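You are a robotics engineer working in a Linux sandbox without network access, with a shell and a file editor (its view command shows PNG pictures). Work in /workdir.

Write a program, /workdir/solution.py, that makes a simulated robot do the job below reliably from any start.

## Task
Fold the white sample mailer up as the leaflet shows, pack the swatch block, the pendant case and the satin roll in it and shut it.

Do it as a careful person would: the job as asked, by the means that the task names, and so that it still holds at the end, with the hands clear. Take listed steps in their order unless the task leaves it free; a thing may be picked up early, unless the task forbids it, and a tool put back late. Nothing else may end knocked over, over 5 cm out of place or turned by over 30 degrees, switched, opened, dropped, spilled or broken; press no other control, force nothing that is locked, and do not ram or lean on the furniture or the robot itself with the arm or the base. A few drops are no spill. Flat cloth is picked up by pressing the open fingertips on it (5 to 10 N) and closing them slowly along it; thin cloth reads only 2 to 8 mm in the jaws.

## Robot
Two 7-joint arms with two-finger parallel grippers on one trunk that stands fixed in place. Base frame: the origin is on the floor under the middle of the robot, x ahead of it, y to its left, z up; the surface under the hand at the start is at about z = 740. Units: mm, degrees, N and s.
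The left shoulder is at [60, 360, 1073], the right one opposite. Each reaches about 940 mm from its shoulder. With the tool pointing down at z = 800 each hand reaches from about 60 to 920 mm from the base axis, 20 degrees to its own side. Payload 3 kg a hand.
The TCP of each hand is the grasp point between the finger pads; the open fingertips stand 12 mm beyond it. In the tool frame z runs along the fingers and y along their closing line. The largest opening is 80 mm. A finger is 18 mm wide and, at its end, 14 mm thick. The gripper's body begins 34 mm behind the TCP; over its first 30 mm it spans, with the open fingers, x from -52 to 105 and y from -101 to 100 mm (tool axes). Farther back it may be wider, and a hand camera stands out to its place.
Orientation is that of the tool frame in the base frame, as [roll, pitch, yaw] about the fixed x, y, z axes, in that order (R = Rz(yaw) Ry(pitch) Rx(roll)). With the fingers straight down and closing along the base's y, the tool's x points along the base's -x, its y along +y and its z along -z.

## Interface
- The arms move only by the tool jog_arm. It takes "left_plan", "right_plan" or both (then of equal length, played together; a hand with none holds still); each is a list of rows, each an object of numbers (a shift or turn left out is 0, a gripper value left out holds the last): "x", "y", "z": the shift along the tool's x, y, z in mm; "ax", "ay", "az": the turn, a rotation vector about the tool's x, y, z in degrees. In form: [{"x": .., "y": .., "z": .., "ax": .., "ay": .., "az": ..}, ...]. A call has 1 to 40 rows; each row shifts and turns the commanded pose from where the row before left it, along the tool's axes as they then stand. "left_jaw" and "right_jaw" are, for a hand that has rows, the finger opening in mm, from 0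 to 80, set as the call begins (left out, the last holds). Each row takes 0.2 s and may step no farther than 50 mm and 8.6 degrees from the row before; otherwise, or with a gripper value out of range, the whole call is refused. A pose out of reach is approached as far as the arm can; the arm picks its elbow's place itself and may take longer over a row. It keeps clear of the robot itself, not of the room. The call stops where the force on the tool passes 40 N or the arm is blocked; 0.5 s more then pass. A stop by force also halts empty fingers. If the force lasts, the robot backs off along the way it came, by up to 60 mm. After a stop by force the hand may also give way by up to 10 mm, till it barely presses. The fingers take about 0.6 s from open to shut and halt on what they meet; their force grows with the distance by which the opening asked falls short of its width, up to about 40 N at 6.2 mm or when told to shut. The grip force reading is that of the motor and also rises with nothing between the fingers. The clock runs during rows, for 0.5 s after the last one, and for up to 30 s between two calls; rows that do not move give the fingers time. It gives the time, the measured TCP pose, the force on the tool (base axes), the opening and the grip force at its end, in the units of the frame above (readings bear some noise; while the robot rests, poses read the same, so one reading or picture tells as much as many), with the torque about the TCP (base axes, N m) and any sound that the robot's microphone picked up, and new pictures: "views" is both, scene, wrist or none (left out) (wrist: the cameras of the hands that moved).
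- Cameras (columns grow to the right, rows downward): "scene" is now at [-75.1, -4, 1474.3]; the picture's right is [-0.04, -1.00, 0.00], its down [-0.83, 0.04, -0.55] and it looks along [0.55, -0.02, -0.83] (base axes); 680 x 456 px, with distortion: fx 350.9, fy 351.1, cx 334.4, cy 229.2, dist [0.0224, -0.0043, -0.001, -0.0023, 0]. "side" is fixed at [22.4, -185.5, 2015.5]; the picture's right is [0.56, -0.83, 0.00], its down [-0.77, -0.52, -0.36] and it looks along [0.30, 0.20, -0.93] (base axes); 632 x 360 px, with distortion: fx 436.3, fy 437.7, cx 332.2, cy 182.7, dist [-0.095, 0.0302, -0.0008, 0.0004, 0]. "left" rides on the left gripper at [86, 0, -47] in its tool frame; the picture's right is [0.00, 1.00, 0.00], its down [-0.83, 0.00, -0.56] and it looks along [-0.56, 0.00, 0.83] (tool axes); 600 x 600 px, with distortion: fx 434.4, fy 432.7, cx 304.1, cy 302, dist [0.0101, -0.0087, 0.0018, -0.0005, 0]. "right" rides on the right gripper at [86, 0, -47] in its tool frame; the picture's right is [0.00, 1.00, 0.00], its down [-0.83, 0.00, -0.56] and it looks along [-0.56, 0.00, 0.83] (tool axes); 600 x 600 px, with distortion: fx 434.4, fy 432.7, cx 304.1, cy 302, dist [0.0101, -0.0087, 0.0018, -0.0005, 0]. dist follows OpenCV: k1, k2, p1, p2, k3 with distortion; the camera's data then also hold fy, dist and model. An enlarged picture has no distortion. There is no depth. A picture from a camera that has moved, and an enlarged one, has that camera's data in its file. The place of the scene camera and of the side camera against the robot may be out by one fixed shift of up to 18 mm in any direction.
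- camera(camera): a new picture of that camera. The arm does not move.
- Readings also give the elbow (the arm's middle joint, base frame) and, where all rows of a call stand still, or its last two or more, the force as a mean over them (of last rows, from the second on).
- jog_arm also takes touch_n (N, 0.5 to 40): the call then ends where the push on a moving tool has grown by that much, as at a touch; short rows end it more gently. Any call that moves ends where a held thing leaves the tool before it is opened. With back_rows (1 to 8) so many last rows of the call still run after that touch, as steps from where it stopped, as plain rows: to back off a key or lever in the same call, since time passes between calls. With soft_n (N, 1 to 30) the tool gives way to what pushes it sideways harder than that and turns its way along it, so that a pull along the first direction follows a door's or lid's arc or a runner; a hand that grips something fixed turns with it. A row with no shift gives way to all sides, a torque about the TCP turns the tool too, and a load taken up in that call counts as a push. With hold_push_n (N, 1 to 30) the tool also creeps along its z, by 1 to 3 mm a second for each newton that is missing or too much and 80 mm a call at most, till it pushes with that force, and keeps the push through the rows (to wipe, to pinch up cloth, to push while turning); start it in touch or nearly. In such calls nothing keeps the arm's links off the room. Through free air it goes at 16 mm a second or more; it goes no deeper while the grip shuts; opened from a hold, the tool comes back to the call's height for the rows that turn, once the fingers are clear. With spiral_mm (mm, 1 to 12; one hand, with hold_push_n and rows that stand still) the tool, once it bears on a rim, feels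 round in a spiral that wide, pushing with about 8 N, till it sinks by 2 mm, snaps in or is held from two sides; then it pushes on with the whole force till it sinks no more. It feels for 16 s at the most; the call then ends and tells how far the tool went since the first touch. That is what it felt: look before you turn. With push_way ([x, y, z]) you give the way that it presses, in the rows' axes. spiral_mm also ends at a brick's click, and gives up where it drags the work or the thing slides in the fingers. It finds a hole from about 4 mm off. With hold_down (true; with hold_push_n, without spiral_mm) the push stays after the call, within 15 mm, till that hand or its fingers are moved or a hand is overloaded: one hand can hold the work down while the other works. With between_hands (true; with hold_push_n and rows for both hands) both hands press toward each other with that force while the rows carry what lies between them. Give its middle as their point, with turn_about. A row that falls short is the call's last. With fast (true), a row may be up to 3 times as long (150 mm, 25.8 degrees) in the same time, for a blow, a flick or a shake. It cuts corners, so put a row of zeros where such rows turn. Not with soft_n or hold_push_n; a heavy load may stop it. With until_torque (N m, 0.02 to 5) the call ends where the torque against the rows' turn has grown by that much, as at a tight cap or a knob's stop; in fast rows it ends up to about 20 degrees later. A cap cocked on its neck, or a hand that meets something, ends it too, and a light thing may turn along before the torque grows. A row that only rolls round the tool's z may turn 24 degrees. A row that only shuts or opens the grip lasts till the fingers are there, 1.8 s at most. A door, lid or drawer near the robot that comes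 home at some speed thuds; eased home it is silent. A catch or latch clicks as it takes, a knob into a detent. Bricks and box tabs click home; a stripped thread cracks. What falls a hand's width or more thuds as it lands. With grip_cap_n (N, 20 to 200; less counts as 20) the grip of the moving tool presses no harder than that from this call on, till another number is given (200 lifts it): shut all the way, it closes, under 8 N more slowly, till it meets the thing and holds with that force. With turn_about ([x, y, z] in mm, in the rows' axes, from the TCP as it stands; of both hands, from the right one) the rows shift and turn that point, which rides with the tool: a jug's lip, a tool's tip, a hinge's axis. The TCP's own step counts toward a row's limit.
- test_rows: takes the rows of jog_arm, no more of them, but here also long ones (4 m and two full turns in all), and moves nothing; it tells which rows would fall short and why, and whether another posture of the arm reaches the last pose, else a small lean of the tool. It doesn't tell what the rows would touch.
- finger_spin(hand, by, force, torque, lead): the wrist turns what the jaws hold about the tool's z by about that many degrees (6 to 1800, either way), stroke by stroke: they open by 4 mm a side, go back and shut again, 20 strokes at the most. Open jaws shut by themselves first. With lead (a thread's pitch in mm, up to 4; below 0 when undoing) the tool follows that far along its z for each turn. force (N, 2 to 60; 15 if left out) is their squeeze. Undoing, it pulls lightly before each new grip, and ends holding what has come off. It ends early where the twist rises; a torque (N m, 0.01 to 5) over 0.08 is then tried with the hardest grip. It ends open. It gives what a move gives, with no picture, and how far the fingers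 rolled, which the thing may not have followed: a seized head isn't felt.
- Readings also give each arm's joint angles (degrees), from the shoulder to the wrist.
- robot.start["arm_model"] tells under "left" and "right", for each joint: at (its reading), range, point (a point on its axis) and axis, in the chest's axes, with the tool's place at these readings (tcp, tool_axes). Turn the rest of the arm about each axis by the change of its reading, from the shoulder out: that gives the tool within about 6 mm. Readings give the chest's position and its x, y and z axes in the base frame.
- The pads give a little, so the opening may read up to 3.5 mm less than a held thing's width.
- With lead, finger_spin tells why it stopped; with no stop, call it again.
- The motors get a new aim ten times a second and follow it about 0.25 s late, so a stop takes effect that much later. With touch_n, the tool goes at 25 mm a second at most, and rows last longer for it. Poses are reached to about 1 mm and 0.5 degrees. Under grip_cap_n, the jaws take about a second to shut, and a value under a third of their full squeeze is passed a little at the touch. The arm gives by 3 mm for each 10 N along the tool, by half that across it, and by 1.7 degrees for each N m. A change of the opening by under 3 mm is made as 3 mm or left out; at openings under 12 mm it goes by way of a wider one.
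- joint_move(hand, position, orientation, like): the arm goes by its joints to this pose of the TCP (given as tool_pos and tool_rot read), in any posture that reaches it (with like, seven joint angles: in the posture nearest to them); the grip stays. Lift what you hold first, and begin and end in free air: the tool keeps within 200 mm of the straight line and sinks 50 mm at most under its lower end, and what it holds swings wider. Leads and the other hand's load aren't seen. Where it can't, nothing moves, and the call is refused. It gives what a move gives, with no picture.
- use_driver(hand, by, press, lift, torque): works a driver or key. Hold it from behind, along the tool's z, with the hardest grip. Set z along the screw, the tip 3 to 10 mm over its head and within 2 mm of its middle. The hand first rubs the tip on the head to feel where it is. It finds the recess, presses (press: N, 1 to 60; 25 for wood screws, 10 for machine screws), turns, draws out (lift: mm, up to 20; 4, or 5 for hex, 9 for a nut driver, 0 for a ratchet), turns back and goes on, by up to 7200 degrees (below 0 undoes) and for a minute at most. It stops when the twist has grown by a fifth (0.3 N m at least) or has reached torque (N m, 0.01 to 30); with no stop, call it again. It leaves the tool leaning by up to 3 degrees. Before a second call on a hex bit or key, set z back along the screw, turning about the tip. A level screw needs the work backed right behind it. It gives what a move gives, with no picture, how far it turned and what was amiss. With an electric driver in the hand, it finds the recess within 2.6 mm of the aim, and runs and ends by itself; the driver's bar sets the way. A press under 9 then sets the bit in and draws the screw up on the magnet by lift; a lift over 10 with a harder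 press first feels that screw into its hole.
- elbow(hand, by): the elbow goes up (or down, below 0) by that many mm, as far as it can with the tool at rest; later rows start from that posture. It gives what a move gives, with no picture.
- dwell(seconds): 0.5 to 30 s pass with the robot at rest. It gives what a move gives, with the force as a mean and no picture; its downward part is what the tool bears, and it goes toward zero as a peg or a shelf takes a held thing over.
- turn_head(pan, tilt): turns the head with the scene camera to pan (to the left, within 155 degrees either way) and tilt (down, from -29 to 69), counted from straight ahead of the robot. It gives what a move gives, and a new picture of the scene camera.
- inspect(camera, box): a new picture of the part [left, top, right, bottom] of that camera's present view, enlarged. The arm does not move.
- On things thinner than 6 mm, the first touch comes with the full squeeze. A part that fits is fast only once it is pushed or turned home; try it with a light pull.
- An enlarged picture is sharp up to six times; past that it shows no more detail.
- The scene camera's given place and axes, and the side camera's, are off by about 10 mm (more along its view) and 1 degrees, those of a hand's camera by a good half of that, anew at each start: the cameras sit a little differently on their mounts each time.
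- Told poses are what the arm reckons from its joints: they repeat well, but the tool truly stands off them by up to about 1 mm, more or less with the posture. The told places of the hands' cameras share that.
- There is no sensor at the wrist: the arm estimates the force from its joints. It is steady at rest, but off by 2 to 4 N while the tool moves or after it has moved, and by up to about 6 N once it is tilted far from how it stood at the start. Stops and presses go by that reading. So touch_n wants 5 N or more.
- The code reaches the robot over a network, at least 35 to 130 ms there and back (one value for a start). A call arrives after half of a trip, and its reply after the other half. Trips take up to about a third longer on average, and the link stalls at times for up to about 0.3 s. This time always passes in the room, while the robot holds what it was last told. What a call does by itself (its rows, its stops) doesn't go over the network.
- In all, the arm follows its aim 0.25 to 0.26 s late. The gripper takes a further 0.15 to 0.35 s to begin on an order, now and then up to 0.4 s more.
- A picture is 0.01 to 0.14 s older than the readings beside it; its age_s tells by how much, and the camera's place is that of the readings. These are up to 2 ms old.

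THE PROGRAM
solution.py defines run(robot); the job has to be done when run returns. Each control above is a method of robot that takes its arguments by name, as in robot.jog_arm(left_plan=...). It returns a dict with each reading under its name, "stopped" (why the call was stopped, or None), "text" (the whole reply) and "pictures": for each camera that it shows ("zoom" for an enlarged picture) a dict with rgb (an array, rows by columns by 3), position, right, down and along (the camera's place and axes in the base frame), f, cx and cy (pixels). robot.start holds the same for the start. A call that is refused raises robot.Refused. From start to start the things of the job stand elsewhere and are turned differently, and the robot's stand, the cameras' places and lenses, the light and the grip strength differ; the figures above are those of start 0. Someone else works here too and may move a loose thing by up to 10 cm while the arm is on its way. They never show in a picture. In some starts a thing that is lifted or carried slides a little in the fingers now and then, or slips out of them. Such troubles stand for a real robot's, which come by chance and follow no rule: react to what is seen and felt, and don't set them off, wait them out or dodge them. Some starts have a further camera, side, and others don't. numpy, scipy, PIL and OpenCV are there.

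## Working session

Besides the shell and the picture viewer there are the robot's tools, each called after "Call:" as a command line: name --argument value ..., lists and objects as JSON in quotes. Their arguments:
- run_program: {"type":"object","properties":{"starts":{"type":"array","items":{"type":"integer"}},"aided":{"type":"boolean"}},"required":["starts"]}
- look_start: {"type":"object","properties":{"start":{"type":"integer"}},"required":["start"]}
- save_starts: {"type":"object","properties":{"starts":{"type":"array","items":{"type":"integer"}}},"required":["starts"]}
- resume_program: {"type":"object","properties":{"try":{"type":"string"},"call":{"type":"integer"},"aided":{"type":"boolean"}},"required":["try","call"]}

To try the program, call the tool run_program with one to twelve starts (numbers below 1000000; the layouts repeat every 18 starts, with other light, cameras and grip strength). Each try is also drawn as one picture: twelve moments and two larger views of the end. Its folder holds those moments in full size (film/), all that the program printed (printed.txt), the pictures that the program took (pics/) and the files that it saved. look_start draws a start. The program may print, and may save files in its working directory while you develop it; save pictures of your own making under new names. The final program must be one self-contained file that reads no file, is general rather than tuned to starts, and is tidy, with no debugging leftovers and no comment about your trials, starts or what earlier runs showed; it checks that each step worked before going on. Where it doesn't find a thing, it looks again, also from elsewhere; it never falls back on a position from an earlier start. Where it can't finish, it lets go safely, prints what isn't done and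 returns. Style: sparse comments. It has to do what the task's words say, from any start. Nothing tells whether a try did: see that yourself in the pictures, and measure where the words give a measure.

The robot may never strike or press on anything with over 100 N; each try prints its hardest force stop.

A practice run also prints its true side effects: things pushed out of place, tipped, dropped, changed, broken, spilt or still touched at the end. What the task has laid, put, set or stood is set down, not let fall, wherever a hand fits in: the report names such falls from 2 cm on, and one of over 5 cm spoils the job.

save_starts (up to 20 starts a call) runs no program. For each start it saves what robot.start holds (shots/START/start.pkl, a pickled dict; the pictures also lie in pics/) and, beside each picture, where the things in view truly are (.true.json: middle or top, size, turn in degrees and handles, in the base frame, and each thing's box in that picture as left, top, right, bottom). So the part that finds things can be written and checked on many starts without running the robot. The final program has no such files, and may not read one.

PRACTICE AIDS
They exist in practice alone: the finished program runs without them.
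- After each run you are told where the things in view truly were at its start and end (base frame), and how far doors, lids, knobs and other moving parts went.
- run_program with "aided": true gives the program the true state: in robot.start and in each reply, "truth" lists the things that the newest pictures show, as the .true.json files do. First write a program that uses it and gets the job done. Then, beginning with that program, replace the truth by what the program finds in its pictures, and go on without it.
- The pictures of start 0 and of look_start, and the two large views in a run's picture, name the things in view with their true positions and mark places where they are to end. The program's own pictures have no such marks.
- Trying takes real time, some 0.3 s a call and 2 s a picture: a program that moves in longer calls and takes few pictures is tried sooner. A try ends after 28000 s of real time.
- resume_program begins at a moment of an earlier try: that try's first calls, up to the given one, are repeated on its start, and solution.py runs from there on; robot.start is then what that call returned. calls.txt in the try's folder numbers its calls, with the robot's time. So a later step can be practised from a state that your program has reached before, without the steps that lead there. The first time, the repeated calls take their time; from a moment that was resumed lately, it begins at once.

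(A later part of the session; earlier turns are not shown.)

```bash
cd /workdir/fin; cat a_geom.py b_arm.py
```

```text
"""Folds the white sample mailer, packs the three samples in it and shuts it.

Lengths are in mm and angles in degrees. Most points are given in the mailer's frame:
u toward its right side, v toward its lid, w up from the table.
"""
import math
import re

import cv2
import numpy as np
from scipy.spatial.transform import Rotation

TABLE = 740.0
SAFE = TABLE + 300
U, V, W = np.eye(3)
TIP = (0, 0, 12)
CAMERA = (86, 0, -47)
STRETCHED_ELBOW = 56
HANDS = ('left', 'right')
SIDE = {'left': -1, 'right': 1}


class Trouble(Exception):
    """A step did not go as planned."""


class OutOfReach(Trouble):
    pass


# ---------------------------------------------------------------- geometry

def vec(*values):
    return np.array(values, float)


def unit(v):
    v = np.asarray(v, float)
    return v / np.linalg.norm(v, axis=-1, keepdims=True)


def dot(a, b):
    return (a * b).sum(-1)


def cos(angle):
    return np.cos(np.radians(angle))


def sin(angle):
    return np.sin(np.radians(angle))


def wrap(angle, period=360):
    return (angle + period / 2) % period - period / 2


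def turn(axis, angle):
    x, y, z = unit(axis)
    K = np.array([[0, -z, y], [z, 0, -x], [-y, x, 0]])
    a = math.radians(angle)
    return np.eye(3) + math.sin(a) * K + (1 - math.cos(a)) * K @ K


def axes(z, x):
    z = unit(z)
    x = unit(x - z * (x @ z))
    return np.column_stack([x, np.cross(z, x), z])


def down(heading, lean_u=0, lean_v=0):
    """Fingers down with the camera toward the heading; the hand leans toward +u and +v."""
    R = axes(-W, vec(cos(heading), sin(heading), 0))
    lean = math.hypot(lean_u, lean_v)
    return turn((-lean_v, lean_u, 0), lean) @ R if lean > 1e-6 else R


def leaning(heading, lean):
    """Fingers down, the hand leaning toward its camera."""
    return down(heading, lean * cos(heading), lean * sin(heading))


def mirrored(side, heading, lean_out=0, lean_v=0):
    """Like down for the right side of the mailer, and its mirror image for the left."""
    return down(heading if side > 0 else 180 - heading, side * lean_out, lean_v)


def raised(pose, by):
    return pose[0] + by * W, pose[1]


class Frame:
    """A level frame on the table."""

    def __init__(self, centre, yaw):
        self.centre = vec(centre[0], centre[1], TABLE)
        self.yaw = yaw
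        self.R = turn(W, yaw)

    def point(self, p):
        return self.centre + np.asarray(p, float) @ self.R.T

    def local(self, p):
        return (np.asarray(p, float) - self.centre) @ self.R

    def pose(self, p, R, tool_point=TIP):
        """The hand's pose that brings the tool point to p, with orientation R in this frame."""
        R = self.R @ R
        return self.point(p) - R @ np.asarray(tool_point, float), R

    def poser(self, R, tool_point=TIP):
        return lambda u, v, w: self.pose((u, v, w), R, tool_point)

    def bearing(self, p):
        u, v, _ = self.local(p)
        return math.degrees(math.atan2(v, u))


# ---------------------------------------------------------------- the mailer's shape

def rectangle(u0, u1, v0, v1):
    return [(u0, v0), (u1, v0), (u1, v1), (u0, v1)]


def die_cut():
    """Name -> (parent, point on the crease, crease axis, outline) in the flat blank."""
    ear = [(104.7, 73.6), (167, 73.7), (171.3, 78), (171.3, 106), (146, 118.5), (104.7, 122)]
    wing = [(97.3, 257), (140.5, 241.5), (140.5, 185.5), (133, 168), (125, 153), (118, 141), (111, 133),
            (103, 128), (97.3, 127)]
    tuck = [(92, 263.5), (92, 290), (89.5, 300), (82, 307.5), (72, 310)]
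    tuck += [(-u, v) for u, v in tuck[::-1]]
    panels = {
        'base': (None, (0, 0), U, rectangle(-108, 108, -71.5, 71.5)),
        'front': ('base', (0, -71.5), -U, rectangle(-104.7, 104.7, -123.5, -71.5)),
        'back': ('base', (0, 71.5), U, rectangle(-104.7, 104.7, 71.5, 124.3)),
        'lid': ('back', (0, 124.3), U, rectangle(-97.3, 97.3, 124.3, 263.5)),
        'tuck': ('lid', (0, 263.5), U, tuck),
    }
    for side, s in SIDE.items():
        for name, parent, u, outline in (
                ('front ear', 'front', 104.7, np.multiply(ear, (1, -1))),
                ('back ear', 'back', 104.7, ear),
                ('wing', 'lid', 97.3, wing),
                ('outer', 'base', 108, rectangle(108, 161, -72.7, 72.7)),
                ('roof', side + ' outer', 161, rectangle(161, 168, -69, 69)),
                ('inner', side + ' roof', 168, [(168, -68.6), (218, -65.6), (218, 65.6), (168, 68.6)])):
            panels[side + ' ' + name] = (parent, (s * u, 0), -s * V, np.multiply(outline, (s, 1)))
    return panels


PANELS = die_cut()
NAMES = list(PANELS)
EARS = {side: [side + ' back ear', side + ' front ear'] for side in HANDS}
WALLS = {side: [f'{side} {part}' for part in ('outer', 'roof', 'inner')] for side in HANDS}
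WINGS = ['left wing', 'right wing']


def flat_map():
    """Which panel lies at each half millimetre of the flat blank."""
    image = np.full((1000, 1000), 255, np.uint8)
    for i, name in enumerate(NAMES):
        corners = (np.array(PANELS[name][3], float) + (250, 150)) * 2 * 8
        cv2.fillPoly(image, [corners.round().astype(np.int32)], i, shift=3)
    return image


FLAT_MAP = flat_map()


def panel_at(uv):
    cells = np.clip(np.nan_to_num((uv + (250, 150)) * 2 + .5), 0, 999).astype(int)
    return FLAT_MAP[cells[..., 1], cells[..., 0]]


def along_outline(outline, spacing, margin):
    """Points along a polygon, with their outward normals."""
    corners = np.array(outline, float)
    following = np.roll(corners, -1, 0)
    sense = np.sign((corners[:, 0] * following[:, 1] - corners[:, 1] * following[:, 0]).sum())
    points, normals = [], []
    for a, b in zip(corners, following):
        length, d = np.linalg.norm(b - a), unit(b - a)
        if length > 2 * margin:
            for t in np.linspace(margin, length - margin, int(length / spacing) + 2):
                points.append(a + t * d)
                normals.append(sense * vec(d[1], -d[0]))
    return np.array(points), np.array(normals)


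def edge_samples():
    """Points on the panels' edges: place, outward normal, panel, and whether cut or a slot's rim."""
    rows = []
    for i, name in enumerate(NAMES):
        joined = [j for j, other in enumerate(NAMES) if other == PANELS[name][0] or PANELS[other][0] == name]
        for (u, v), normal in zip(*along_outline(PANELS[name][3], 6, 3)):
            notch = name == 'front' and abs(u) < 14 and v < -120
            tab = abs(u) > 217 and 20 < abs(v) < 56
            if not notch and not tab:
                rows.append((u, v, *normal, i, panel_at(vec(u, v) + 2 * normal) not in joined, False))
    for s in (-1, 1):
        for v in (-48, -41, -34, -27, 27, 34, 41, 48):
            rows += [(s * 98.7, v, s, 0, 0, True, True), (s * 103.3, v, -s, 0, 0, True, True)]
    rows = np.array(rows, float)
    flat = np.zeros((len(rows), 1))
    return (np.hstack([rows[:, :2], flat + 1.5]), np.hstack([rows[:, 2:4], flat]),
            rows[:, 4].astype(int), rows[:, 5] > 0, rows[:, 6] > 0)


EDGE_POINT, EDGE_NORMAL, EDGE_PANEL, EDGE_CUT, EDGE_SLOT = edge_samples()


class Mailer(Frame):
    """The mailer's place on the table and the angle of each crease."""

    def __init__(self, centre, yaw, folds=None):
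        super().__init__(centre, yaw)
        self.folds = dict.fromkeys(NAMES, 0.0) | (folds or {})

    def moved(self, centre, yaw):
        return Mailer(centre, yaw, self.folds)

    def folded(self, folds):
        return Mailer(self.centre, self.yaw, self.folds | folds)

    def panels(self):
        """Rotation and shift that carry each panel from the flat blank into the base frame."""
        places = {None: (self.R, self.centre)}
        for name, (parent, crease, axis, _) in PANELS.items():
            R, t = places[parent]
            fold, crease = turn(axis, self.folds[name]), vec(*crease, 1.5)
            places[name] = R @ fold, R @ (crease - fold @ crease) + t
        return np.array([places[n][0] for n in NAMES]), np.array([places[n][1] for n in NAMES])

    def place(self, panel, points):
        R, t = self.panels()
        return np.einsum('nij,nj->ni', R[panel], points) + t[panel]

    def first_hit(self, eye, points, own):
        """How far along the way from the eye to each point a panel other than its own is met."""
        rays, nearest = points - eye, np.full(len(points), np.inf)
        for i, (R, t) in enumerate(zip(*self.panels())):
            start, way = (eye - t) @ R, rays @ R
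            part = (1.5 - start[2]) / np.where(np.abs(way[:, 2]) < 1e-9, 1e-9, way[:, 2])
            hit = (panel_at(start[:2] + part[:, None] * way[:, :2]) == i) & (own != i) & (part > 0)
            nearest = np.where(hit, np.minimum(nearest, part), nearest)
        return nearest


def carried_by(name):
    """Indices of a panel and of all that hang on it."""
    found = [name]
    for other in NAMES:
        if PANELS[other][0] in found:
            found.append(other)
    return [NAMES.index(n) for n in found]


def panels_without(creases):
    return sorted(set(range(len(NAMES))).difference(*map(carried_by, creases)))


# ---------------------------------------------------------------- the arms' shape

def hand_boxes(gap):
    """Boxes that enclose a hand, as corners in the tool frame; the fingers come first."""
    spans = []
    for s in (1, -1):
        spans += [((-10, 10), (s * gap / 2, s * (gap / 2 + 16)), (-8, 12)),
                  ((-11, 11), (s * gap / 2, s * (gap / 2 + 26)), (-35, -8))]
    spans += [((-28, 28), (-101, 101), (-110, -34)), ((74, 109), (-17, 17), (-83, -46)),
              ((28, 80), (-10, 10), (-90, -66)), ((-52, -28), (-20, 20), (-82, -43))]
    return [np.array([(x, y, z) for x in xs for y in ys for z in zs], float) for xs, ys, zs in spans]


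def clearance(pose, gap, points):
    local = (points - pose[0]) @ pose[1]
    return min(np.linalg.norm(local - np.clip(local, box.min(0), box.max(0)), axis=1).min()
               for box in hand_boxes(gap))


class Arm:
    def __init__(self, hand, model, chest, chest_axes):
        chest, C = np.array(chest), np.array(chest_axes)
        self.hand = hand
        self.zero = np.radians(model['at'])
        self.limits = np.radians(model['range'])
        self.limits[3, 0] = np.radians(STRETCHED_ELBOW)
        self.points = np.array(model['point']) @ C + chest
        self.axes = unit(np.array(model['axis']) @ C)
        self.tcp = np.array(model['tcp']) @ C + chest
        self.tool = Rotation.from_matrix((np.array(model['tool_axes']) @ C).T).as_matrix()
        self.shoulder = self.points[1]

    def forward(self, q):
        R, t, points, joint_axes = np.eye(3), np.zeros(3), [], []
        for point, axis, angle in zip(self.points, self.axes, np.degrees(q - self.zero)):
            points.append(R @ point + t)
            joint_axes.append(R @ axis)
            step = turn(axis, angle)
            R, t = R @ step, R @ (point - step @ point) + t
        return R @ self.tcp + t, R @ self.tool, np.array(points), np.array(joint_axes)

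    def solve(self, pose, q, rounds=40):
        """Joint angles near q for the pose, and by how much they miss it."""
        low, high = self.limits.T
        for k in range(rounds):
            p, R, points, joint_axes = self.forward(q)
            error = np.r_[(pose[0] - p) / 300, Rotation.from_matrix(pose[1] @ R.T).as_rotvec()]
            J = np.vstack([np.cross(joint_axes, p - points).T / 300, joint_axes.T])
            inverse = J.T @ np.linalg.inv(J @ J.T + 1e-4 * np.eye(6))
            step = inverse @ error
            if k < rounds - 6:
                comfort = -2 * ((2 * q - low - high) / (high - low)) ** 7
                comfort[2] -= q[2] / 2
                step += .15 * (np.eye(7) - inverse @ J) @ comfort
            size = np.abs(step).max()
            q = np.clip(q + step * min(1, .35 / max(size, 1e-9)), low, high)
            if size < 1e-3:
                break
        return q, 300 * np.linalg.norm(error[:3]) + 5 * np.degrees(np.linalg.norm(error[3:]))

    def posture(self, poses):
        """The best posture to begin these poses in, and the least room it leaves at the joints' ends."""
        best = (-np.inf, None)
        for roll in (-45, 80, -170):
            q, first, room = np.radians([20, 10, 0, 125, 0, 50, roll]), None, np.inf
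            for pose in poses:
                q, miss = self.solve(pose, q)
                first = q if first is None else first
                room = min(room, np.degrees(np.abs(q[:, None] - self.limits).min()) - 3 * miss)
                if room < best[0]:
                    break
            if room > best[0]:
                best = (room, first)
        return best

    def spheres(self, q):
        """Centres and radii of spheres that enclose the links."""
        p, R, points, joint_axes = self.forward(q)
        elbow, wrist = points[3], points[5]
        ahead = joint_axes[4] * np.sign(joint_axes[4] @ (wrist - elbow))
        aside = joint_axes[5] * SIDE[self.hand]
        links = [(points[0], points[2], 70), (points[2], elbow, 70), (elbow, wrist - 220 * ahead, 70),
                 (wrist - 200 * ahead + 60 * aside, wrist + 82 * aside, 45), (wrist, wrist + 82 * aside, 55),
                 (wrist, p - 207 * R[:, 2], 52), (p - 130 * R[:, 2], p - 245 * R[:, 2], 50)]
        return (np.vstack([np.linspace(a, b, 10) for a, b, _ in links]),
                np.repeat([r for _, _, r in links], 10))
```

```bash
cd /workdir/fin; cat e_rig.py f_fold.py | head -c 29000
```

```text
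# ---------------------------------------------------------------- moving

def rotation_between(a, b):
    return Rotation.from_matrix(a[1].T @ b[1]).as_rotvec(degrees=True)


def row_between(a, b):
    values = np.r_[(b[0] - a[0]) @ a[1], rotation_between(a, b)].round(4)
    return dict(zip(('x', 'y', 'z', 'ax', 'ay', 'az'), values.tolist()))


def between(a, b, share):
    return (a[0] + share * (b[0] - a[0]),
            a[1] @ Rotation.from_rotvec(share * rotation_between(a, b), degrees=True).as_matrix())


def subdivide(paths, step, twist):
    """Cuts equally long lists of poses into short rows that keep in time with each other."""
    tracks = [[] for _ in paths]
    for legs in zip(*[zip(path, path[1:]) for path in paths]):
        size = max(max(math.dist(a[0], b[0]) / step, np.linalg.norm(rotation_between(a, b)) / twist) for a, b in legs)
        count = max(1, math.ceil(size - 1e-6))
        for track, (a, b) in zip(tracks, legs):
            track += [between(a, b, k / count) for k in range(1, count + 1)]
    return tracks


class Hand:
    """One arm. A pose is the position and the orientation matrix of its TCP."""

    def __init__(self, rig, name):
        self.rig, self.name, self.side = rig, name, SIDE[name]
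        self.arm = Arm(name, rig.now['arm_model'][name], rig.now['chest position'], rig.now['chest axes'])
        self.home = vec(380, -580 * self.side, SAFE + 60), down(180)
        self.aim, self.hold, self.asked_gap = self.pose, None, self.gap

    @property
    def pose(self):
        return (vec(*self.rig.now[self.name + '_tool_pos']),
                Rotation.from_euler('xyz', self.rig.now[self.name + '_tool_rot'], degrees=True).as_matrix())

    @property
    def gap(self):
        return self.rig.now[self.name + '_finger_gap']

    def tip(self, frame, tool_point=TIP):
        p, R = self.pose
        return frame.local(p + R @ tool_point)

    def reaches(self, *poses):
        return self.arm.posture(poses)[0] > 4

    def go(self, *poses, **options):
        return self.rig.move({self: poses}, **options)

    def slide(self, shift, rows, **options):
        p, R = self.aim
        return self.go(*[(p + shift * k / rows, R) for k in range(1, rows + 1)], **options)

    def stay(self, rows, **options):
        return self.go(*[self.aim] * rows, **options)

    def jaws(self, gap, cap=200):
        """Sets the opening and waits till the fingers rest."""
        self.stay(4, jaw=gap, grip_cap_n=cap)
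        before = gap
        for _ in range(4):
            if abs(self.gap - before) < .7:
                break
            before = self.gap
            self.stay(1)
        return self.gap

    def feel(self, pose, outward=W):
        """Brings the fingertip up against something hard near the pose; tells how much farther out that lies."""
        p, R = pose
        self.go((p + 7 * outward, R))
        for depth in (3, 6, 9):
            self.go((p - depth * outward, R), step=3)
            found = (self.pose[0] - p) @ outward
            if found + depth > 1.6:
                return found
        raise Trouble('the fingertip meets nothing')

    def feel_edge(self, box, pose, outward):
        """Feels for an edge of the mailer, and corrects the mailer's place by it."""
        outward = box.R @ outward
        box.centre = box.centre + self.feel(pose, outward) * outward

    def keep_pressing(self, force, way=-W, rows=7):
        self.stay(rows, hold_push_n=force, hold_down=True, push_way=(unit(way) @ self.aim[1]).tolist())
        self.hold = force, way

    def pin(self, pose, force, drag=np.zeros(3)):
        """Pins the card to the table, and keeps pressing while the other hand works."""
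        self.go(raised(pose, 10))
        self.go(raised(pose, 2), step=4)
        self.keep_pressing(force, drag - W - .33 * unit((pose[0] - self.arm.shoulder) * (1, 1, 0)))

    def lift(self, by, step=15):
        """Rises off something that it may have been pressing on, and takes its bearings anew."""
        self.aim = self.pose
        goal = raised(self.aim, by)
        if self.go(goal, step=step, slack=40, jolts=True):
            self.go(goal, step=step, slack=40)
        self.aim = self.pose

    def travel(self, pose, then=()):
        """Goes to the pose from above, in a posture that also suits the poses to come."""
        if self.aim[0][2] < SAFE - 5:
            self.go(raised(self.aim, SAFE - self.aim[0][2]), step=45, slack=60)
        high = raised(pose, max(0, SAFE - pose[0][2]))
        roomy = vec(450, -250 * self.side, high[0][2]), high[1]
        for share in (0, .25, .5, .75):
            via = between(high, roomy, share)
            if self.swing_to(via, self.arm.posture([via, pose, *then])[1]):
                if math.dist(self.aim[0], pose[0]) > 1:
                    self.go(high, pose, step=45)
                return
        raise OutOfReach(f'the {self.name} arm finds no way')

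    def swing_to(self, pose, posture):
        angles = Rotation.from_matrix(pose[1]).as_euler('xyz', degrees=True)
        try:
            stop = self.rig.call('joint_move', hand=self.name, position=pose[0].tolist(),
                                 orientation=angles.tolist(), like=np.degrees(posture).tolist())['stopped']
        except Trouble:
            return False
        self.aim = pose if not stop and math.dist(self.pose[0], pose[0]) < 4 else self.pose
        if stop:
            raise Trouble(stop)
        return True

    def park(self):
        if math.dist(self.aim[0], self.home[0]) > 10:
            self.travel(self.home)

    def view_from(self, frame, target, bearing=None, tilt=15, distance=430, swing=0):
        """A picture of the target from about that bearing, or from nearer to the arm's own side."""
        own = frame.bearing(self.arm.shoulder)
        wanted = own if bearing is None else bearing
        for share, flatter, scale in ((0, 0, 1), (0, 10, 1), (.3, 10, .95), (.5, 15, .9), (.5, -10, 1), (1, 20, .85)):
            heading, slope = wanted + share * wrap(own - wanted), tilt + flatter
            level = vec(cos(heading), sin(heading), 0)
            S = turn(level, swing * (1 - share))
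            eye = target + scale * distance * S @ (sin(slope) * level + cos(slope) * W)
            pose = frame.pose(eye, S @ leaning(heading, slope - 27), CAMERA)
            if self.reaches(pose, raised(pose, max(0, SAFE - pose[0][2]))):
                try:
                    self.travel(pose)
                    return self.rig.view(self.name)
                except OutOfReach:
                    pass
        raise OutOfReach(f'the {self.name} camera cannot be brought to look')


class Rig:
    """The robot, its newest readings, and the corrections found for its cameras."""

    def __init__(self, robot):
        self.robot, self.now, self.clicks = robot, robot.start, 0
        self.left, self.right = self.hands = [Hand(self, name) for name in HANDS]
        self.corrections = {}

    def call(self, name, **arguments):
        try:
            reply = getattr(self.robot, name)(**arguments)
        except self.robot.Refused as refusal:
            raise Trouble(f'{name} was refused: {refusal}') from None
        if 'left_tool_pos' in reply:
            self.now = reply
        self.clicks += str(reply.get('heard')).count('click')
        return reply

    def move(self, paths, step=30, twist=7, jaw=None, carrying=False, jolts=False, slack=15, **options):
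        """Takes hands together along their lists of poses. True if a touch ended the move."""
        tracks = subdivide([[hand.aim, *path] for hand, path in paths.items()], step, twist)
        pressing, done, renewals = 'hold_push_n' in options, 0, 0
        for hand in paths:
            hand.hold = None
        while done < len(tracks[0]):
            for hand, track in zip(paths, tracks):
                poses = [hand.aim] + track[done:done + 40]
                options[hand.name + '_plan'] = [row_between(a, b) for a, b in zip(poses, poses[1:])]
                if jaw is not None:
                    options[hand.name + '_jaw'] = hand.asked_gap = float(jaw)
            stop = self.call('jog_arm', **options)['stopped']
            short = 0
            for hand, track in zip(paths, tracks):
                goal = track[done:done + 40][-1]
                miss = math.dist(hand.pose[0], goal[0])
                hand.aim, short = hand.pose if stop or pressing or miss > 8 else goal, max(short, miss)
            if not stop:
                if short > slack and not pressing:
                    raise OutOfReach('a place is out of reach')
                done += 40
                continue
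            overload, row = 'passed its limit' in stop, re.search(r'row (\d+)', stop)
            holder = next((hand for hand in self.hands if hand.hold and overload), None)
            jolted = holder and f'{holder.name} hand' in stop and renewals < 3
            if holder:
                # An overload of either hand ends a hold.
                holder.aim, renewals = holder.pose, renewals + 1
                holder.keep_pressing(*holder.hold)
            if row and (jolted or 'held thing left' in stop and not carrying):
                done += int(row[1]) - 1
            elif 'as much as was asked' in stop or overload and jolts:
                return True
            else:
                raise Trouble(stop)
        return False

    def park(self):
        for hand in self.hands:
            hand.park()

    def view(self, camera):
        """A new picture, with the robot's own parts masked."""
        picture = self.call('camera', camera=camera)['pictures'][camera]
        view = View(picture, self.corrections.get(camera, np.zeros(6)))
        for hand in self.hands:
            (p, R), boxes = hand.pose, hand_boxes(hand.gap)
            for box in boxes[:4] if hand.name == camera else boxes:
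                view.hide_hull(p + box @ R.T)
            if hand.name != camera:
                view.hide_spheres(*hand.arm.spheres(np.radians(self.now[hand.name + '_joint angles'])))
        return view


# ---------------------------------------------------------------- folding the walls

SKIM = .8


def pin_for_front(left, right, box):
    """The right hand goes down first, as it has to pass under the left arm."""
    at = box.poser(down(0, 0, 1), (0, -14, 12))
    hold = box.pose((-25, 15, 3), leaning(-90, -35), (-6, 0, 12))
    right.jaws(0)
    right.travel(at(100, -150, 150), [at(40, -130, 0), at(40, -30, 10)])
    right.go(at(40, -135, 30 if box.folds['front'] < 20 else 70))
    left.jaws(80)
    left.travel(raised(hold, 200), [hold])
    left.pin(hold, 21, drag=box.R @ vec(0, -.3, 0))


def fold_front(left, right, box):
    """Scoops the front wall off the table and bends it well past upright, as it springs back."""
    u, nail = 40, (0, -14, 12)
    at = box.poser(down(0, 0, 1), nail)

    def arc(angle, radius, lean):
        return box.pose((u, -71.5 - radius * cos(angle), floor + radius * sin(angle)),
                        down(0, np.clip((angle - 45) * .3, 0, 12), lean), nail)

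    def polar():
        _, v, w = right.tip(box, nail)
        return math.degrees(math.atan2(w - floor, -71.5 - v)), math.hypot(w - floor, -71.5 - v)

    floor = 0
    if box.folds['front'] < 14:
        # The table may end close by, so its height is felt on the card.
        if box.folds['front'] < 2:
            floor = right.feel(at(u, -117, 3)) - SKIM
            right.go(at(u, -117, floor + 10))
        # A first lift, by friction, leaves the wall high enough for the finger to get under it.
        for squeeze in (4, 4.4, 4.8):
            right.go(at(u, -130, floor + 10), at(u, -129, floor + 4), at(u, -129, floor + 1.3))
            right.go(at(u, -120, floor), step=3)
            radius = polar()[1] - squeeze
            right.go(*[arc(a, radius + max(0, a - 24) / 12, 1) for a in (0, *range(2, 45, 3))], step=3)
            if math.dist(right.pose[0], right.aim[0]) > 2:
                break
            right.go(arc(48, 65, 1), arc(25, 65, 1))
        else:
            raise Trouble('the front wall does not come off the table')
        right.go(arc(36, radius + 3, 1), arc(28, radius + 5, 1), arc(20, radius + 8, -3), step=4)
    right.go(arc(16, 60, -8), arc(6, 56, -12))
    right.go(arc(9, 47, -12), *[arc(a, np.interp(a, (13, 60), (45, 43.5)), -12) for a in range(13, 132, 6)], step=5)
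    left.lift(30)
    left.go(box.pose((-100, 150, 200), leaning(-90, -35), (-6, 0, 12)), step=45)
    right.go(box.pose((u, -39, 10), down(0, 12, -8), nail), step=2, touch_n=14)
    right.go(*[arc(a, 43.5, -10) for a in np.arange(polar()[0] - 4, 66, -6)], arc(66, 80, -10))


def pin_for_back(right, box):
    at = box.poser(leaning(-90, 25), (6, 0, 12))
    right.jaws(0)
    right.travel(at(-20, -44, 123), [at(-20, -44, 3)])
    right.go(at(-20, -25, 80), at(-20, -32, 20))
    right.pin(at(-20, -44, 3), 22, drag=box.R @ vec(0, .2, 0))


def fold_back(left, right, box):
    """Lifts the lid and the back wall as one, then bends the wall past upright by itself."""
    scoop = box.poser(down(180, 0, -1), (0, -14, 12))
    edge, floor = (-9, 0, 12), 0

    def at(v, w, lean):
        return box.pose((0, v, floor + w), leaning(90, lean), edge)

    def arc(angle, radius, lean, under=0):
        return at(71.5 + radius * cos(angle) - under * sin(lean), radius * sin(angle) - under * cos(lean), lean)

    def swing(angle, radius):
        return scoop(0, 71.5 + radius * cos(angle), floor + radius * sin(angle))

    later = [arc(70, 120, 50), arc(88, 43, 42), arc(138, 43, 10)]
    left.jaws(0)
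    if box.folds['back'] + box.folds['lid'] < 4:
        # A first lift leaves the lid off the table, so that the fingers can get under it.
        left.travel(scoop(0, 318, 150), [scoop(0, 318, 0), *later])
        left.go(scoop(0, 318, 30))
        floor = .4 + left.feel(scoop(0, 318, 0))
        left.go(scoop(0, 318, floor - 1))
        left.feel_edge(box, scoop(0, 310, floor - 1), V)
        left.go(*[swing(a, 236 - .16 * a) for a in range(2, 31, 2)])
        left.go(*[swing(a, 239 - .26 * a) for a in range(28, 9, -3)])
        left.go(scoop(0, 314, floor + 40), step=3)
        left.go(scoop(0, 330, 45))
    else:
        left.travel(at(335, 150, 18), later)
    left.go(at(335, 40, 18), at(325, 8, 18))
    left.go(arc(6, 236, 18, 17), step=8)
    left.go(*[arc(a, 236 - .12 * a, min(58, 6 + 2 * a), 17) for a in range(8, 31, 2)])
    left.go(arc(40, 213, 66), arc(50, 211, 70), arc(60, 208, 74), arc(71, 205, 76), step=12)
    left.go(arc(70, 165, 76), arc(69, 120, 64), arc(70, 80, 55), step=10)
    left.go(at(106, 74, 44), at(114, 68, 38), at(115, 45, 37), step=10)
    left.go(at(108, 35, 36), at(96, 37, 37), arc(68, 42, 38), arc(80, 42, 39), arc(95, 42, 36), arc(110, 42, 30),
            arc(118, 41.5, 25), arc(124, 39.5, 22), step=8)
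    left.go(*[arc(a, 40, 22 - .4 * (a - 124)) for a in range(126, 150, 2)], touch_n=10)
    _, v, w = left.tip(box, edge)
    reached = math.degrees(math.atan2(w - floor, v - 71.5))
    left.go(*[arc(a, 41, min(42, 14 + .6 * (140 - a))) for a in np.arange(reached - 4, 68, -4)],
            at(150, 50, 42), at(220, 150, 20))
    away = box.poser(leaning(-90, 25), (6, 0, 12))
    right.lift(14)
    right.go(away(-20, -32, 20), away(-20, -25, 80), away(-20, -60, 120))


# ---------------------------------------------------------------- ears and sides

def on_ear(side, end, wall, angle, along, behind):
    """A point behind an ear of the front (end -1) or back (end 1) wall, at mid height."""
    inward = along * sin(angle) - behind * cos(angle)
    return vec(side * (104.7 + along * cos(angle) + behind * sin(angle)),
               end * (71.5 + 30 * cos(wall) - inward * sin(wall)), 1.5 + 30 * sin(wall) + inward * cos(wall))


def back_ear_path(side, box):
    """Ways to get behind the ear, to sweep it round and to leave it, with one of the open fingers."""
    wall, finger, corner = box.folds['back'], (0, side * 54, 12), (-9, side * 54, 12)

    def early(angle):
        lean = np.interp(angle, (0, 45, 90), (25, 18, 12))
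        R = mirrored(side, -angle, lean * cos(angle) + angle / 18, -lean * sin(angle))
        return box.pose(on_ear(side, 1, wall, angle, 56, 2), R, finger)

    def late(angle, shift=0):
        R = mirrored(side, -90, 5, -np.interp(angle, (90, 150), (12, 18)))
        return box.pose(on_ear(side, 1, wall, angle, 50, 1.5) + shift, R, corner)

    start = on_ear(side, 1, wall, 0, 56, 16)
    return ([box.pose(start + (side * u, 0, w), mirrored(side, 0, 25), finger) for u, w in ((30, 40), (30, 0), (0, 0))],
            [early(a) for a in range(0, 91, 15)] + [late(a) for a in np.linspace(100, 172, 8)],
            [late(a) for a in (*np.linspace(164, 80, 12), 62)] + [late(62, vec(side * 15, 0, 55))])


def front_ear_path(side, box):
    wall = box.folds['front']
    R = mirrored(side, -90, 5, np.clip((90 - wall) * .45, 0, 8))

    def arc(angle, slack=0, shift=0):
        behind = 9 * abs(cos(angle)) + 7 * abs(sin(angle)) + 1.5 + slack
        point = on_ear(side, -1, wall, angle, np.interp(angle, (130, 170), (50, 46)), behind)
        return box.pose(point + shift, R, (0, side * 47, 12))

    return ([arc(0, 16, vec(side * u, 0, w)) for u, w in ((20, 60), (20, 0), (0, 0))],
            [arc(a) for a in np.linspace(0, 172, 15)],
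            [arc(a) for a in (*np.linspace(164, 80, 12), 66)] + [arc(66, 0, vec(side * 15, 0, 55))])


def fold_ears(hand, paths):
    hand.jaws(80)
    approach, sweep, _ = paths[0]
    hand.travel(raised(approach[0], 60), approach + sweep[::2])
    for approach, sweep, retreat in paths:
        hand.go(*approach)
        hand.go(*sweep, step=10)
        hand.go(*retreat, step=8)


def pin_side(hand, box):
    at = box.poser(mirrored(hand.side, -90, 8))
    hand.jaws(0)
    hand.travel(at(hand.side * 150, 0, 130), [at(hand.side * 135, 0, 3)])
    hand.go(at(hand.side * 135, 0, 80))
    hand.pin(at(hand.side * 135, 0, 3), 20)


def unpin_side(hand, box):
    hand.lift(14)
    hand.go(box.pose((hand.side * 190, 0, 110), mirrored(hand.side, -90, 8)))


def pin_ears(left, box):
    """Presses both left ears down, which holds the front and back walls upright."""
    at = box.poser(down(180, 0, 3))
    left.jaws(80)
    left.travel(at(-170, 0, 130), [at(-94, 0, 48)])
    left.go(at(-106, 5, 95), at(-106, 12, 70))
    left.go(at(-106, 12, 52), step=2, touch_n=5)
    left.slide(box.R @ vec(0, -16, 0), 8, hold_push_n=12)
    # Closing the fingers draws the walls upright. Past upright, they would be in the way of the side.
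    for gap in (73, 66, 59, 53, 49, 45, 41, 37):
        left.slide(box.R @ vec(1.6, .4, 0), 5, jaw=gap, hold_push_n=22)
        if left.tip(box)[2] < 51.6:
            break
    left.keep_pressing(22, left.aim[1][:, 2], rows=5)


def unpin_ears(left, box):
    at = box.poser(down(180))
    left.lift(12)
    left.go(at(-100, -5, 70), at(-110, -30, 90), at(-190, -30, 120))


def at_side(hand, box, u, w, lean=0, across=0):
    """A pose at the middle of the hand's own side, for a point across the fingertips toward the box."""
    side = hand.side
    return box.pose((side * u, 4 - 4 * side, w), mirrored(side, -90, lean), (0, side * across, 12))


def lift_edge(hand, box):
    """Gets the fingertip a hold on the edge of a flat side; tells the table's height."""
    def at(u, w):
        return at_side(hand, box, u, floor + w, -1, 14)

    floor = 0
    hand.go(at(230, 30))
    floor = hand.feel(at(228, 0))
    hand.go(at(228, -SKIM))
    hand.feel_edge(box, at(218.3, -SKIM), hand.side * U)
    # A first lift leaves the edge off the table, so that it is met higher up on the finger.
    hand.go(*[at(u, w) for u, w in ((216.5, -SKIM), (216.2, 2), (215.3, 7), (213, 15), (208.5, 26), (203, 37))])
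    hand.go(*[at(u, w) for u, w in ((206, 33), (209, 28), (212, 23), (215, 19), (218, 16), (221, 14), (226, 13))])
    hand.go(at(226, 3), at(226, .3))
    hand.feel_edge(box, at(217.3, .3), hand.side * U)
    hand.go(at(216, .3))
    return floor


def scoop_side(hand, box):
    """Scoops a side up and pushes it over the ears."""
    def arc(angle, radius, lean=-1, across=14, hinge=.4):
        return at_side(hand, box, 108 + radius * cos(angle), floor + hinge + radius * sin(angle), lean, across)

    folds = np.cumsum([box.folds[name] for name in WALLS[hand.name]])
    floor, start = 0, math.degrees(math.atan2(sin(folds) @ (53, 7, 50) - 12, cos(folds) @ (53, 7, 50)))
    hand.jaws(0)
    hand.travel(arc(53, 150), [arc(0, 120), at_side(hand, box, 99, 13, 0, 5)])
    hand.go(arc(44, 129))
    if start < 3:
        floor = lift_edge(hand, box)
    else:
        hand.go(arc(start + 10, 125), arc(start, 120))
    hand.go(*[arc(a, np.interp(a, (3, 8, 22, 30), (107.3, 106, 102.5, 101)))
              for a in (3, 8, 15, 22, 30, 38, *range(44, 77, 8)) if a >= start])
    hand.stay(5, jaw=56)
    hand.go(*[arc(a, 101, .3 * (a - 76), 42) for a in (94, 100)])
    hand.go(*[arc(a, 50, 8, 42, 54.5) for a in range(118, 151, 8)])
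    hand.go(*[arc(a, 50, 10, 42, 54.5) for a in range(158, 183, 8)])


def catch_side(hand, box):
    """Pushes a side that has sprung half open back over the ears."""
    def on_inner_wall(folds):
        outer, roof, inner = np.cumsum(folds)
        u = 108 + 53 * cos(outer) + 7 * cos(roof) + 36 * cos(inner) + 8 * sin(inner)
        w = 1.5 + 53 * sin(outer) + 7 * sin(roof) + 36 * sin(inner) - 1.5 * cos(inner)
        return at_side(hand, box, u, w, 10, 47)

    way = [on_inner_wall(folds) for folds in np.linspace([box.folds[n] for n in WALLS[hand.name]], (82, 82, 42), 8)]
    start = way[0][0] + box.R @ vec(20 * hand.side, 0, 25), way[0][1]
    hand.jaws(80)
    hand.travel(raised(start, 30), [way[0], way[-1]])
    hand.go(start, *way, step=8)
    for gap in (68, 56):
        hand.go(*[at_side(hand, box, 74, 45, 10, gap / 2)] * 3, jaw=gap)


def roll_side(hand, box):
    """Rolls a side over the ears and down inside them, ending astride it."""
    outer, roof, _ = (box.folds[name] for name in WALLS[hand.name])
    (scoop_side if outer < 30 or roof < 30 else catch_side)(hand, box)
    hand.go(at_side(hand, box, 74, 43.3, 10, 28), step=5)
    for gap, u, w, lean in ((44, 75, 34.3, 7), (35, 77, 22.3, 3), (28, 83, 16.3, 1), (22, 87.8, 16.3, 0)):
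        hand.go(*[at_side(hand, box, u, w, lean, gap / 2)] * 3, jaw=gap, jolts=True)


def straddle_side(hand, box):
    hand.jaws(34)
    hand.travel(at_side(hand, box, 102, 80), [at_side(hand, box, 102, 12)])
    if hand.go(at_side(hand, box, 102, 20), step=5, touch_n=10):
        raise Trouble('something is in the way of taking the side wall')


def seat_side(hand, box, clicks):
    """Pinches the double wall. Leaning out lifts the tabs toward their slots, leaning in drives them home."""
    for force in (22, 26, 22, 28, 28):
        for gap, u, lean in ((14, 101.8, 0), (5, 104.7, 2)):
            hand.go(*[at_side(hand, box, u, 16.3, lean)] * 5, jaw=gap, jolts=True)
            hand.go(*[at_side(hand, box, u, 16.3, 5)] * 2, jolts=True)
        hand.go(at_side(hand, box, 104.7, 15), jolts=True)
        if hand.gap < 7.5:
            raise Trouble(f'the {hand.name} side is not between the fingers')
        if hand.gap < 11:
            hand.stay(8, hold_push_n=force, jolts=True)
            hand.go(*[(hand.aim[0], at_side(hand, box, 0, 0, -3)[1])] * 3, hold_push_n=force, jolts=True)
            hand.stay(8, jaw=15, hold_push_n=force, jolts=True)
            hand.stay(4, hold_push_n=28, jolts=True)
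            if hand.rig.clicks >= clicks or hand.tip(box)[2] < 10.3:
                return
            hand.lift(13)
    raise Trouble(f'the tabs of the {hand.name} side do not go home')


def clamp_side(hand, box):
    """Takes the double wall near the front, out of the other hand's way, and holds the box by it."""
    def at(w):
        return box.pose((hand.side * 104.5, -52, w), mirrored(hand.side, -90))

    hand.jaws(30)
    hand.travel(at(70), [at(11)])
    if hand.go(at(14), step=5, touch_n=10):
        raise Trouble('something is in the way of taking the side wall')
    hand.go(at(11))
    hand.stay(3, hold_push_n=8)
    if not 7 < hand.jaws(0, cap=20) < 12:
        raise Trouble('the side wall is not between the fingers')
    hand.keep_pressing(18, rows=5)


def release_side(hand):
    if hand.gap > 6:
        hand.jaws(80)
    hand.lift(16)


# ---------------------------------------------------------------- the lid

LID, TUCK = 139.2, 46.5


def lid_hinge(box):
    return vec(0, 71.5 + 52.8 * cos(box.folds['back']), 1.5 + 52.8 * sin(box.folds['back']))


def lid_lean(box):
    """The lid's lean from upright toward the front."""
    return box.folds['back'] + box.folds['lid'] - 90


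def lid_axes(lean):
    """Along a panel that leans so far, and out of its inner face."""
    return vec(0, -sin(lean), cos(lean)), vec(0, -cos(lean), -sin(lean))


def from_side(box, side, u, ahead, up, angle=0, tool_point=TIP):
    """A pose beside the open lid, with the fingers along a wing that is bent by the angle."""
    along, inner = lid_axes(lid_lean(box))
    out = side * U * cos(angle) + inner * sin(angle)
    return box.pose(lid_hinge(box) + side * u * U + ahead * inner + up * along,
                    axes(-cos(28) * out - sin(28) * along, along), tool_point)


def hold_lid(hand, box):
    """Takes a corner of the tuck flap, as the light box would slide away from a push on a wing."""
    def at(u):
        return from_side(box, hand.side, u, 0, LID + 20 + (u - 68) * .5)

    hand.jaws(50)
    hand.travel(raised(at(130), 40), [at(68)])
    hand.go(at(130), at(68))
    if not 1.5 < hand.jaws(0, cap=25) < 5:
        raise Trouble('the tuck flap is not between the fingers')
    return at(130)


def fold_wing(hand, box):
    """Starts the wing's crease, rolls the wing round with the front finger and presses it flat on the lid."""
    def grip(angle, depth=22):
        return from_side(box, hand.side, 97.3 + depth * cos(angle), depth * sin(angle), 100, angle)

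    def push(gap, *places, **options):
        hand.go(*[from_side(box, hand.side, u, ahead - gap / 2, 106, 0, (9, 0, 12)) for u, ahead in places], **options)

    start = box.folds[hand.name + ' wing']
    hand.jaws(50 if start < 45 else 36)
    hand.travel(raised(grip(0, 68), 40), [grip(0), grip(40), grip(75), grip(0, -25)])
    if start < 45:
        hand.go(grip(start, 68), grip(start))
        if not 1.5 < hand.jaws(0, cap=20) < 5:
            raise Trouble('the wing is not between the fingers')
        hand.go(*[grip(a) for a in (*np.linspace(start, 75, 16), *range(70, 41, -5), 42, 42)])
        hand.stay(3, jaw=36)
        hand.go(grip(42, 68), grip(20, 68))
    push(36, (152, 12), (137, 12))
    push(36, (132, 16.5), (127, 23), (120, 29.5), (110, 33), (99, 33.5), (90, 32.5), step=6)
    push(30, (90, 28), (90, 28), (82, 27.5), jaw=30, step=4)
    push(22, (82, 20), (82, 20), (70, 19.5), jaw=22, step=4)
    push(12, (70, 10), (70, 10), *[(70, 6.5)] * 6, jaw=0, step=4)
    push(12, *[(70, 10)] * 4, jaw=12)
    push(22, (70, 20), (70, 20), (82, 20), jaw=22, step=4)
    push(30, (82, 28), (82, 28), (90, 28), (100, 28), (112, 28), jaw=30, step=3)
    push(30, (165, 28))


def pin_box(right, box):
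    at = box.poser(leaning(0, 42))
    right.jaws(0)
    right.travel(at(170, 0, 150), [at(110.5, 0, 55)])
    right.go(at(110.5, 0, 65))
    right.go(at(110.5, 0, 48), step=2, touch_n=6)
    right.keep_pressing(20, box.R @ vec(-.05, 0, -1), rows=5)
    if abs(right.tip(box)[2] - 53) > 7:
        raise Trouble('the side wall is not under the fingertips')


def unpin_box(right, box):
    right.lift(14)
    right.go(box.pose((170, 0, 130), leaning(0, 42)))


def on_lid(box, lean, along=LID):
    return lid_hinge(box) + 35 * U + along * lid_axes(lean)[0]


def bend_tuck(left, box):
    """Takes the tuck flap, stands the lid upright by it, and starts the flap's crease."""
    lean, bend = lid_lean(box), box.folds['tuck']

    def grip(lean, bend, depth=18):
        along = lid_axes(lean + bend)[0]
        return box.pose(on_lid(box, lean) + depth * along, axes(-along, -U))

    def sweep(start, end):
        count = int(np.abs(np.subtract(end, start)).max() / 4) + 2
        left.go(*[grip(*row) for row in np.linspace(start, end, count)])

    left.jaws(60)
    left.travel(grip(lean, bend, 110), [grip(lean, bend), grip(15, 0), grip(-4, 55)])
    left.go(grip(lean, bend, 80), grip(lean, bend))
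    if not 1.5 < left.jaws(0, cap=20) < 5:
        raise Trouble('the tuck flap is not between the fingers')
    beyond = -.8 * lean
    sweep((lean, bend), (beyond, bend))
    sweep((beyond, bend), (-4, bend))
    sweep((-4, bend), (-4, 55))
    sweep((-4, 55), (0, 27))
    left.jaws(46)
    left.go(grip(0, 27, 62))


def shut_lid(left, box):
    """Two fingers astride the tuck's crease keep it bent while the lid comes down."""
    gap = 46

    def on_end(lean, bend, above=0):
        along, inner = lid_axes(lean + bend)
        return box.pose(on_lid(box, le
```

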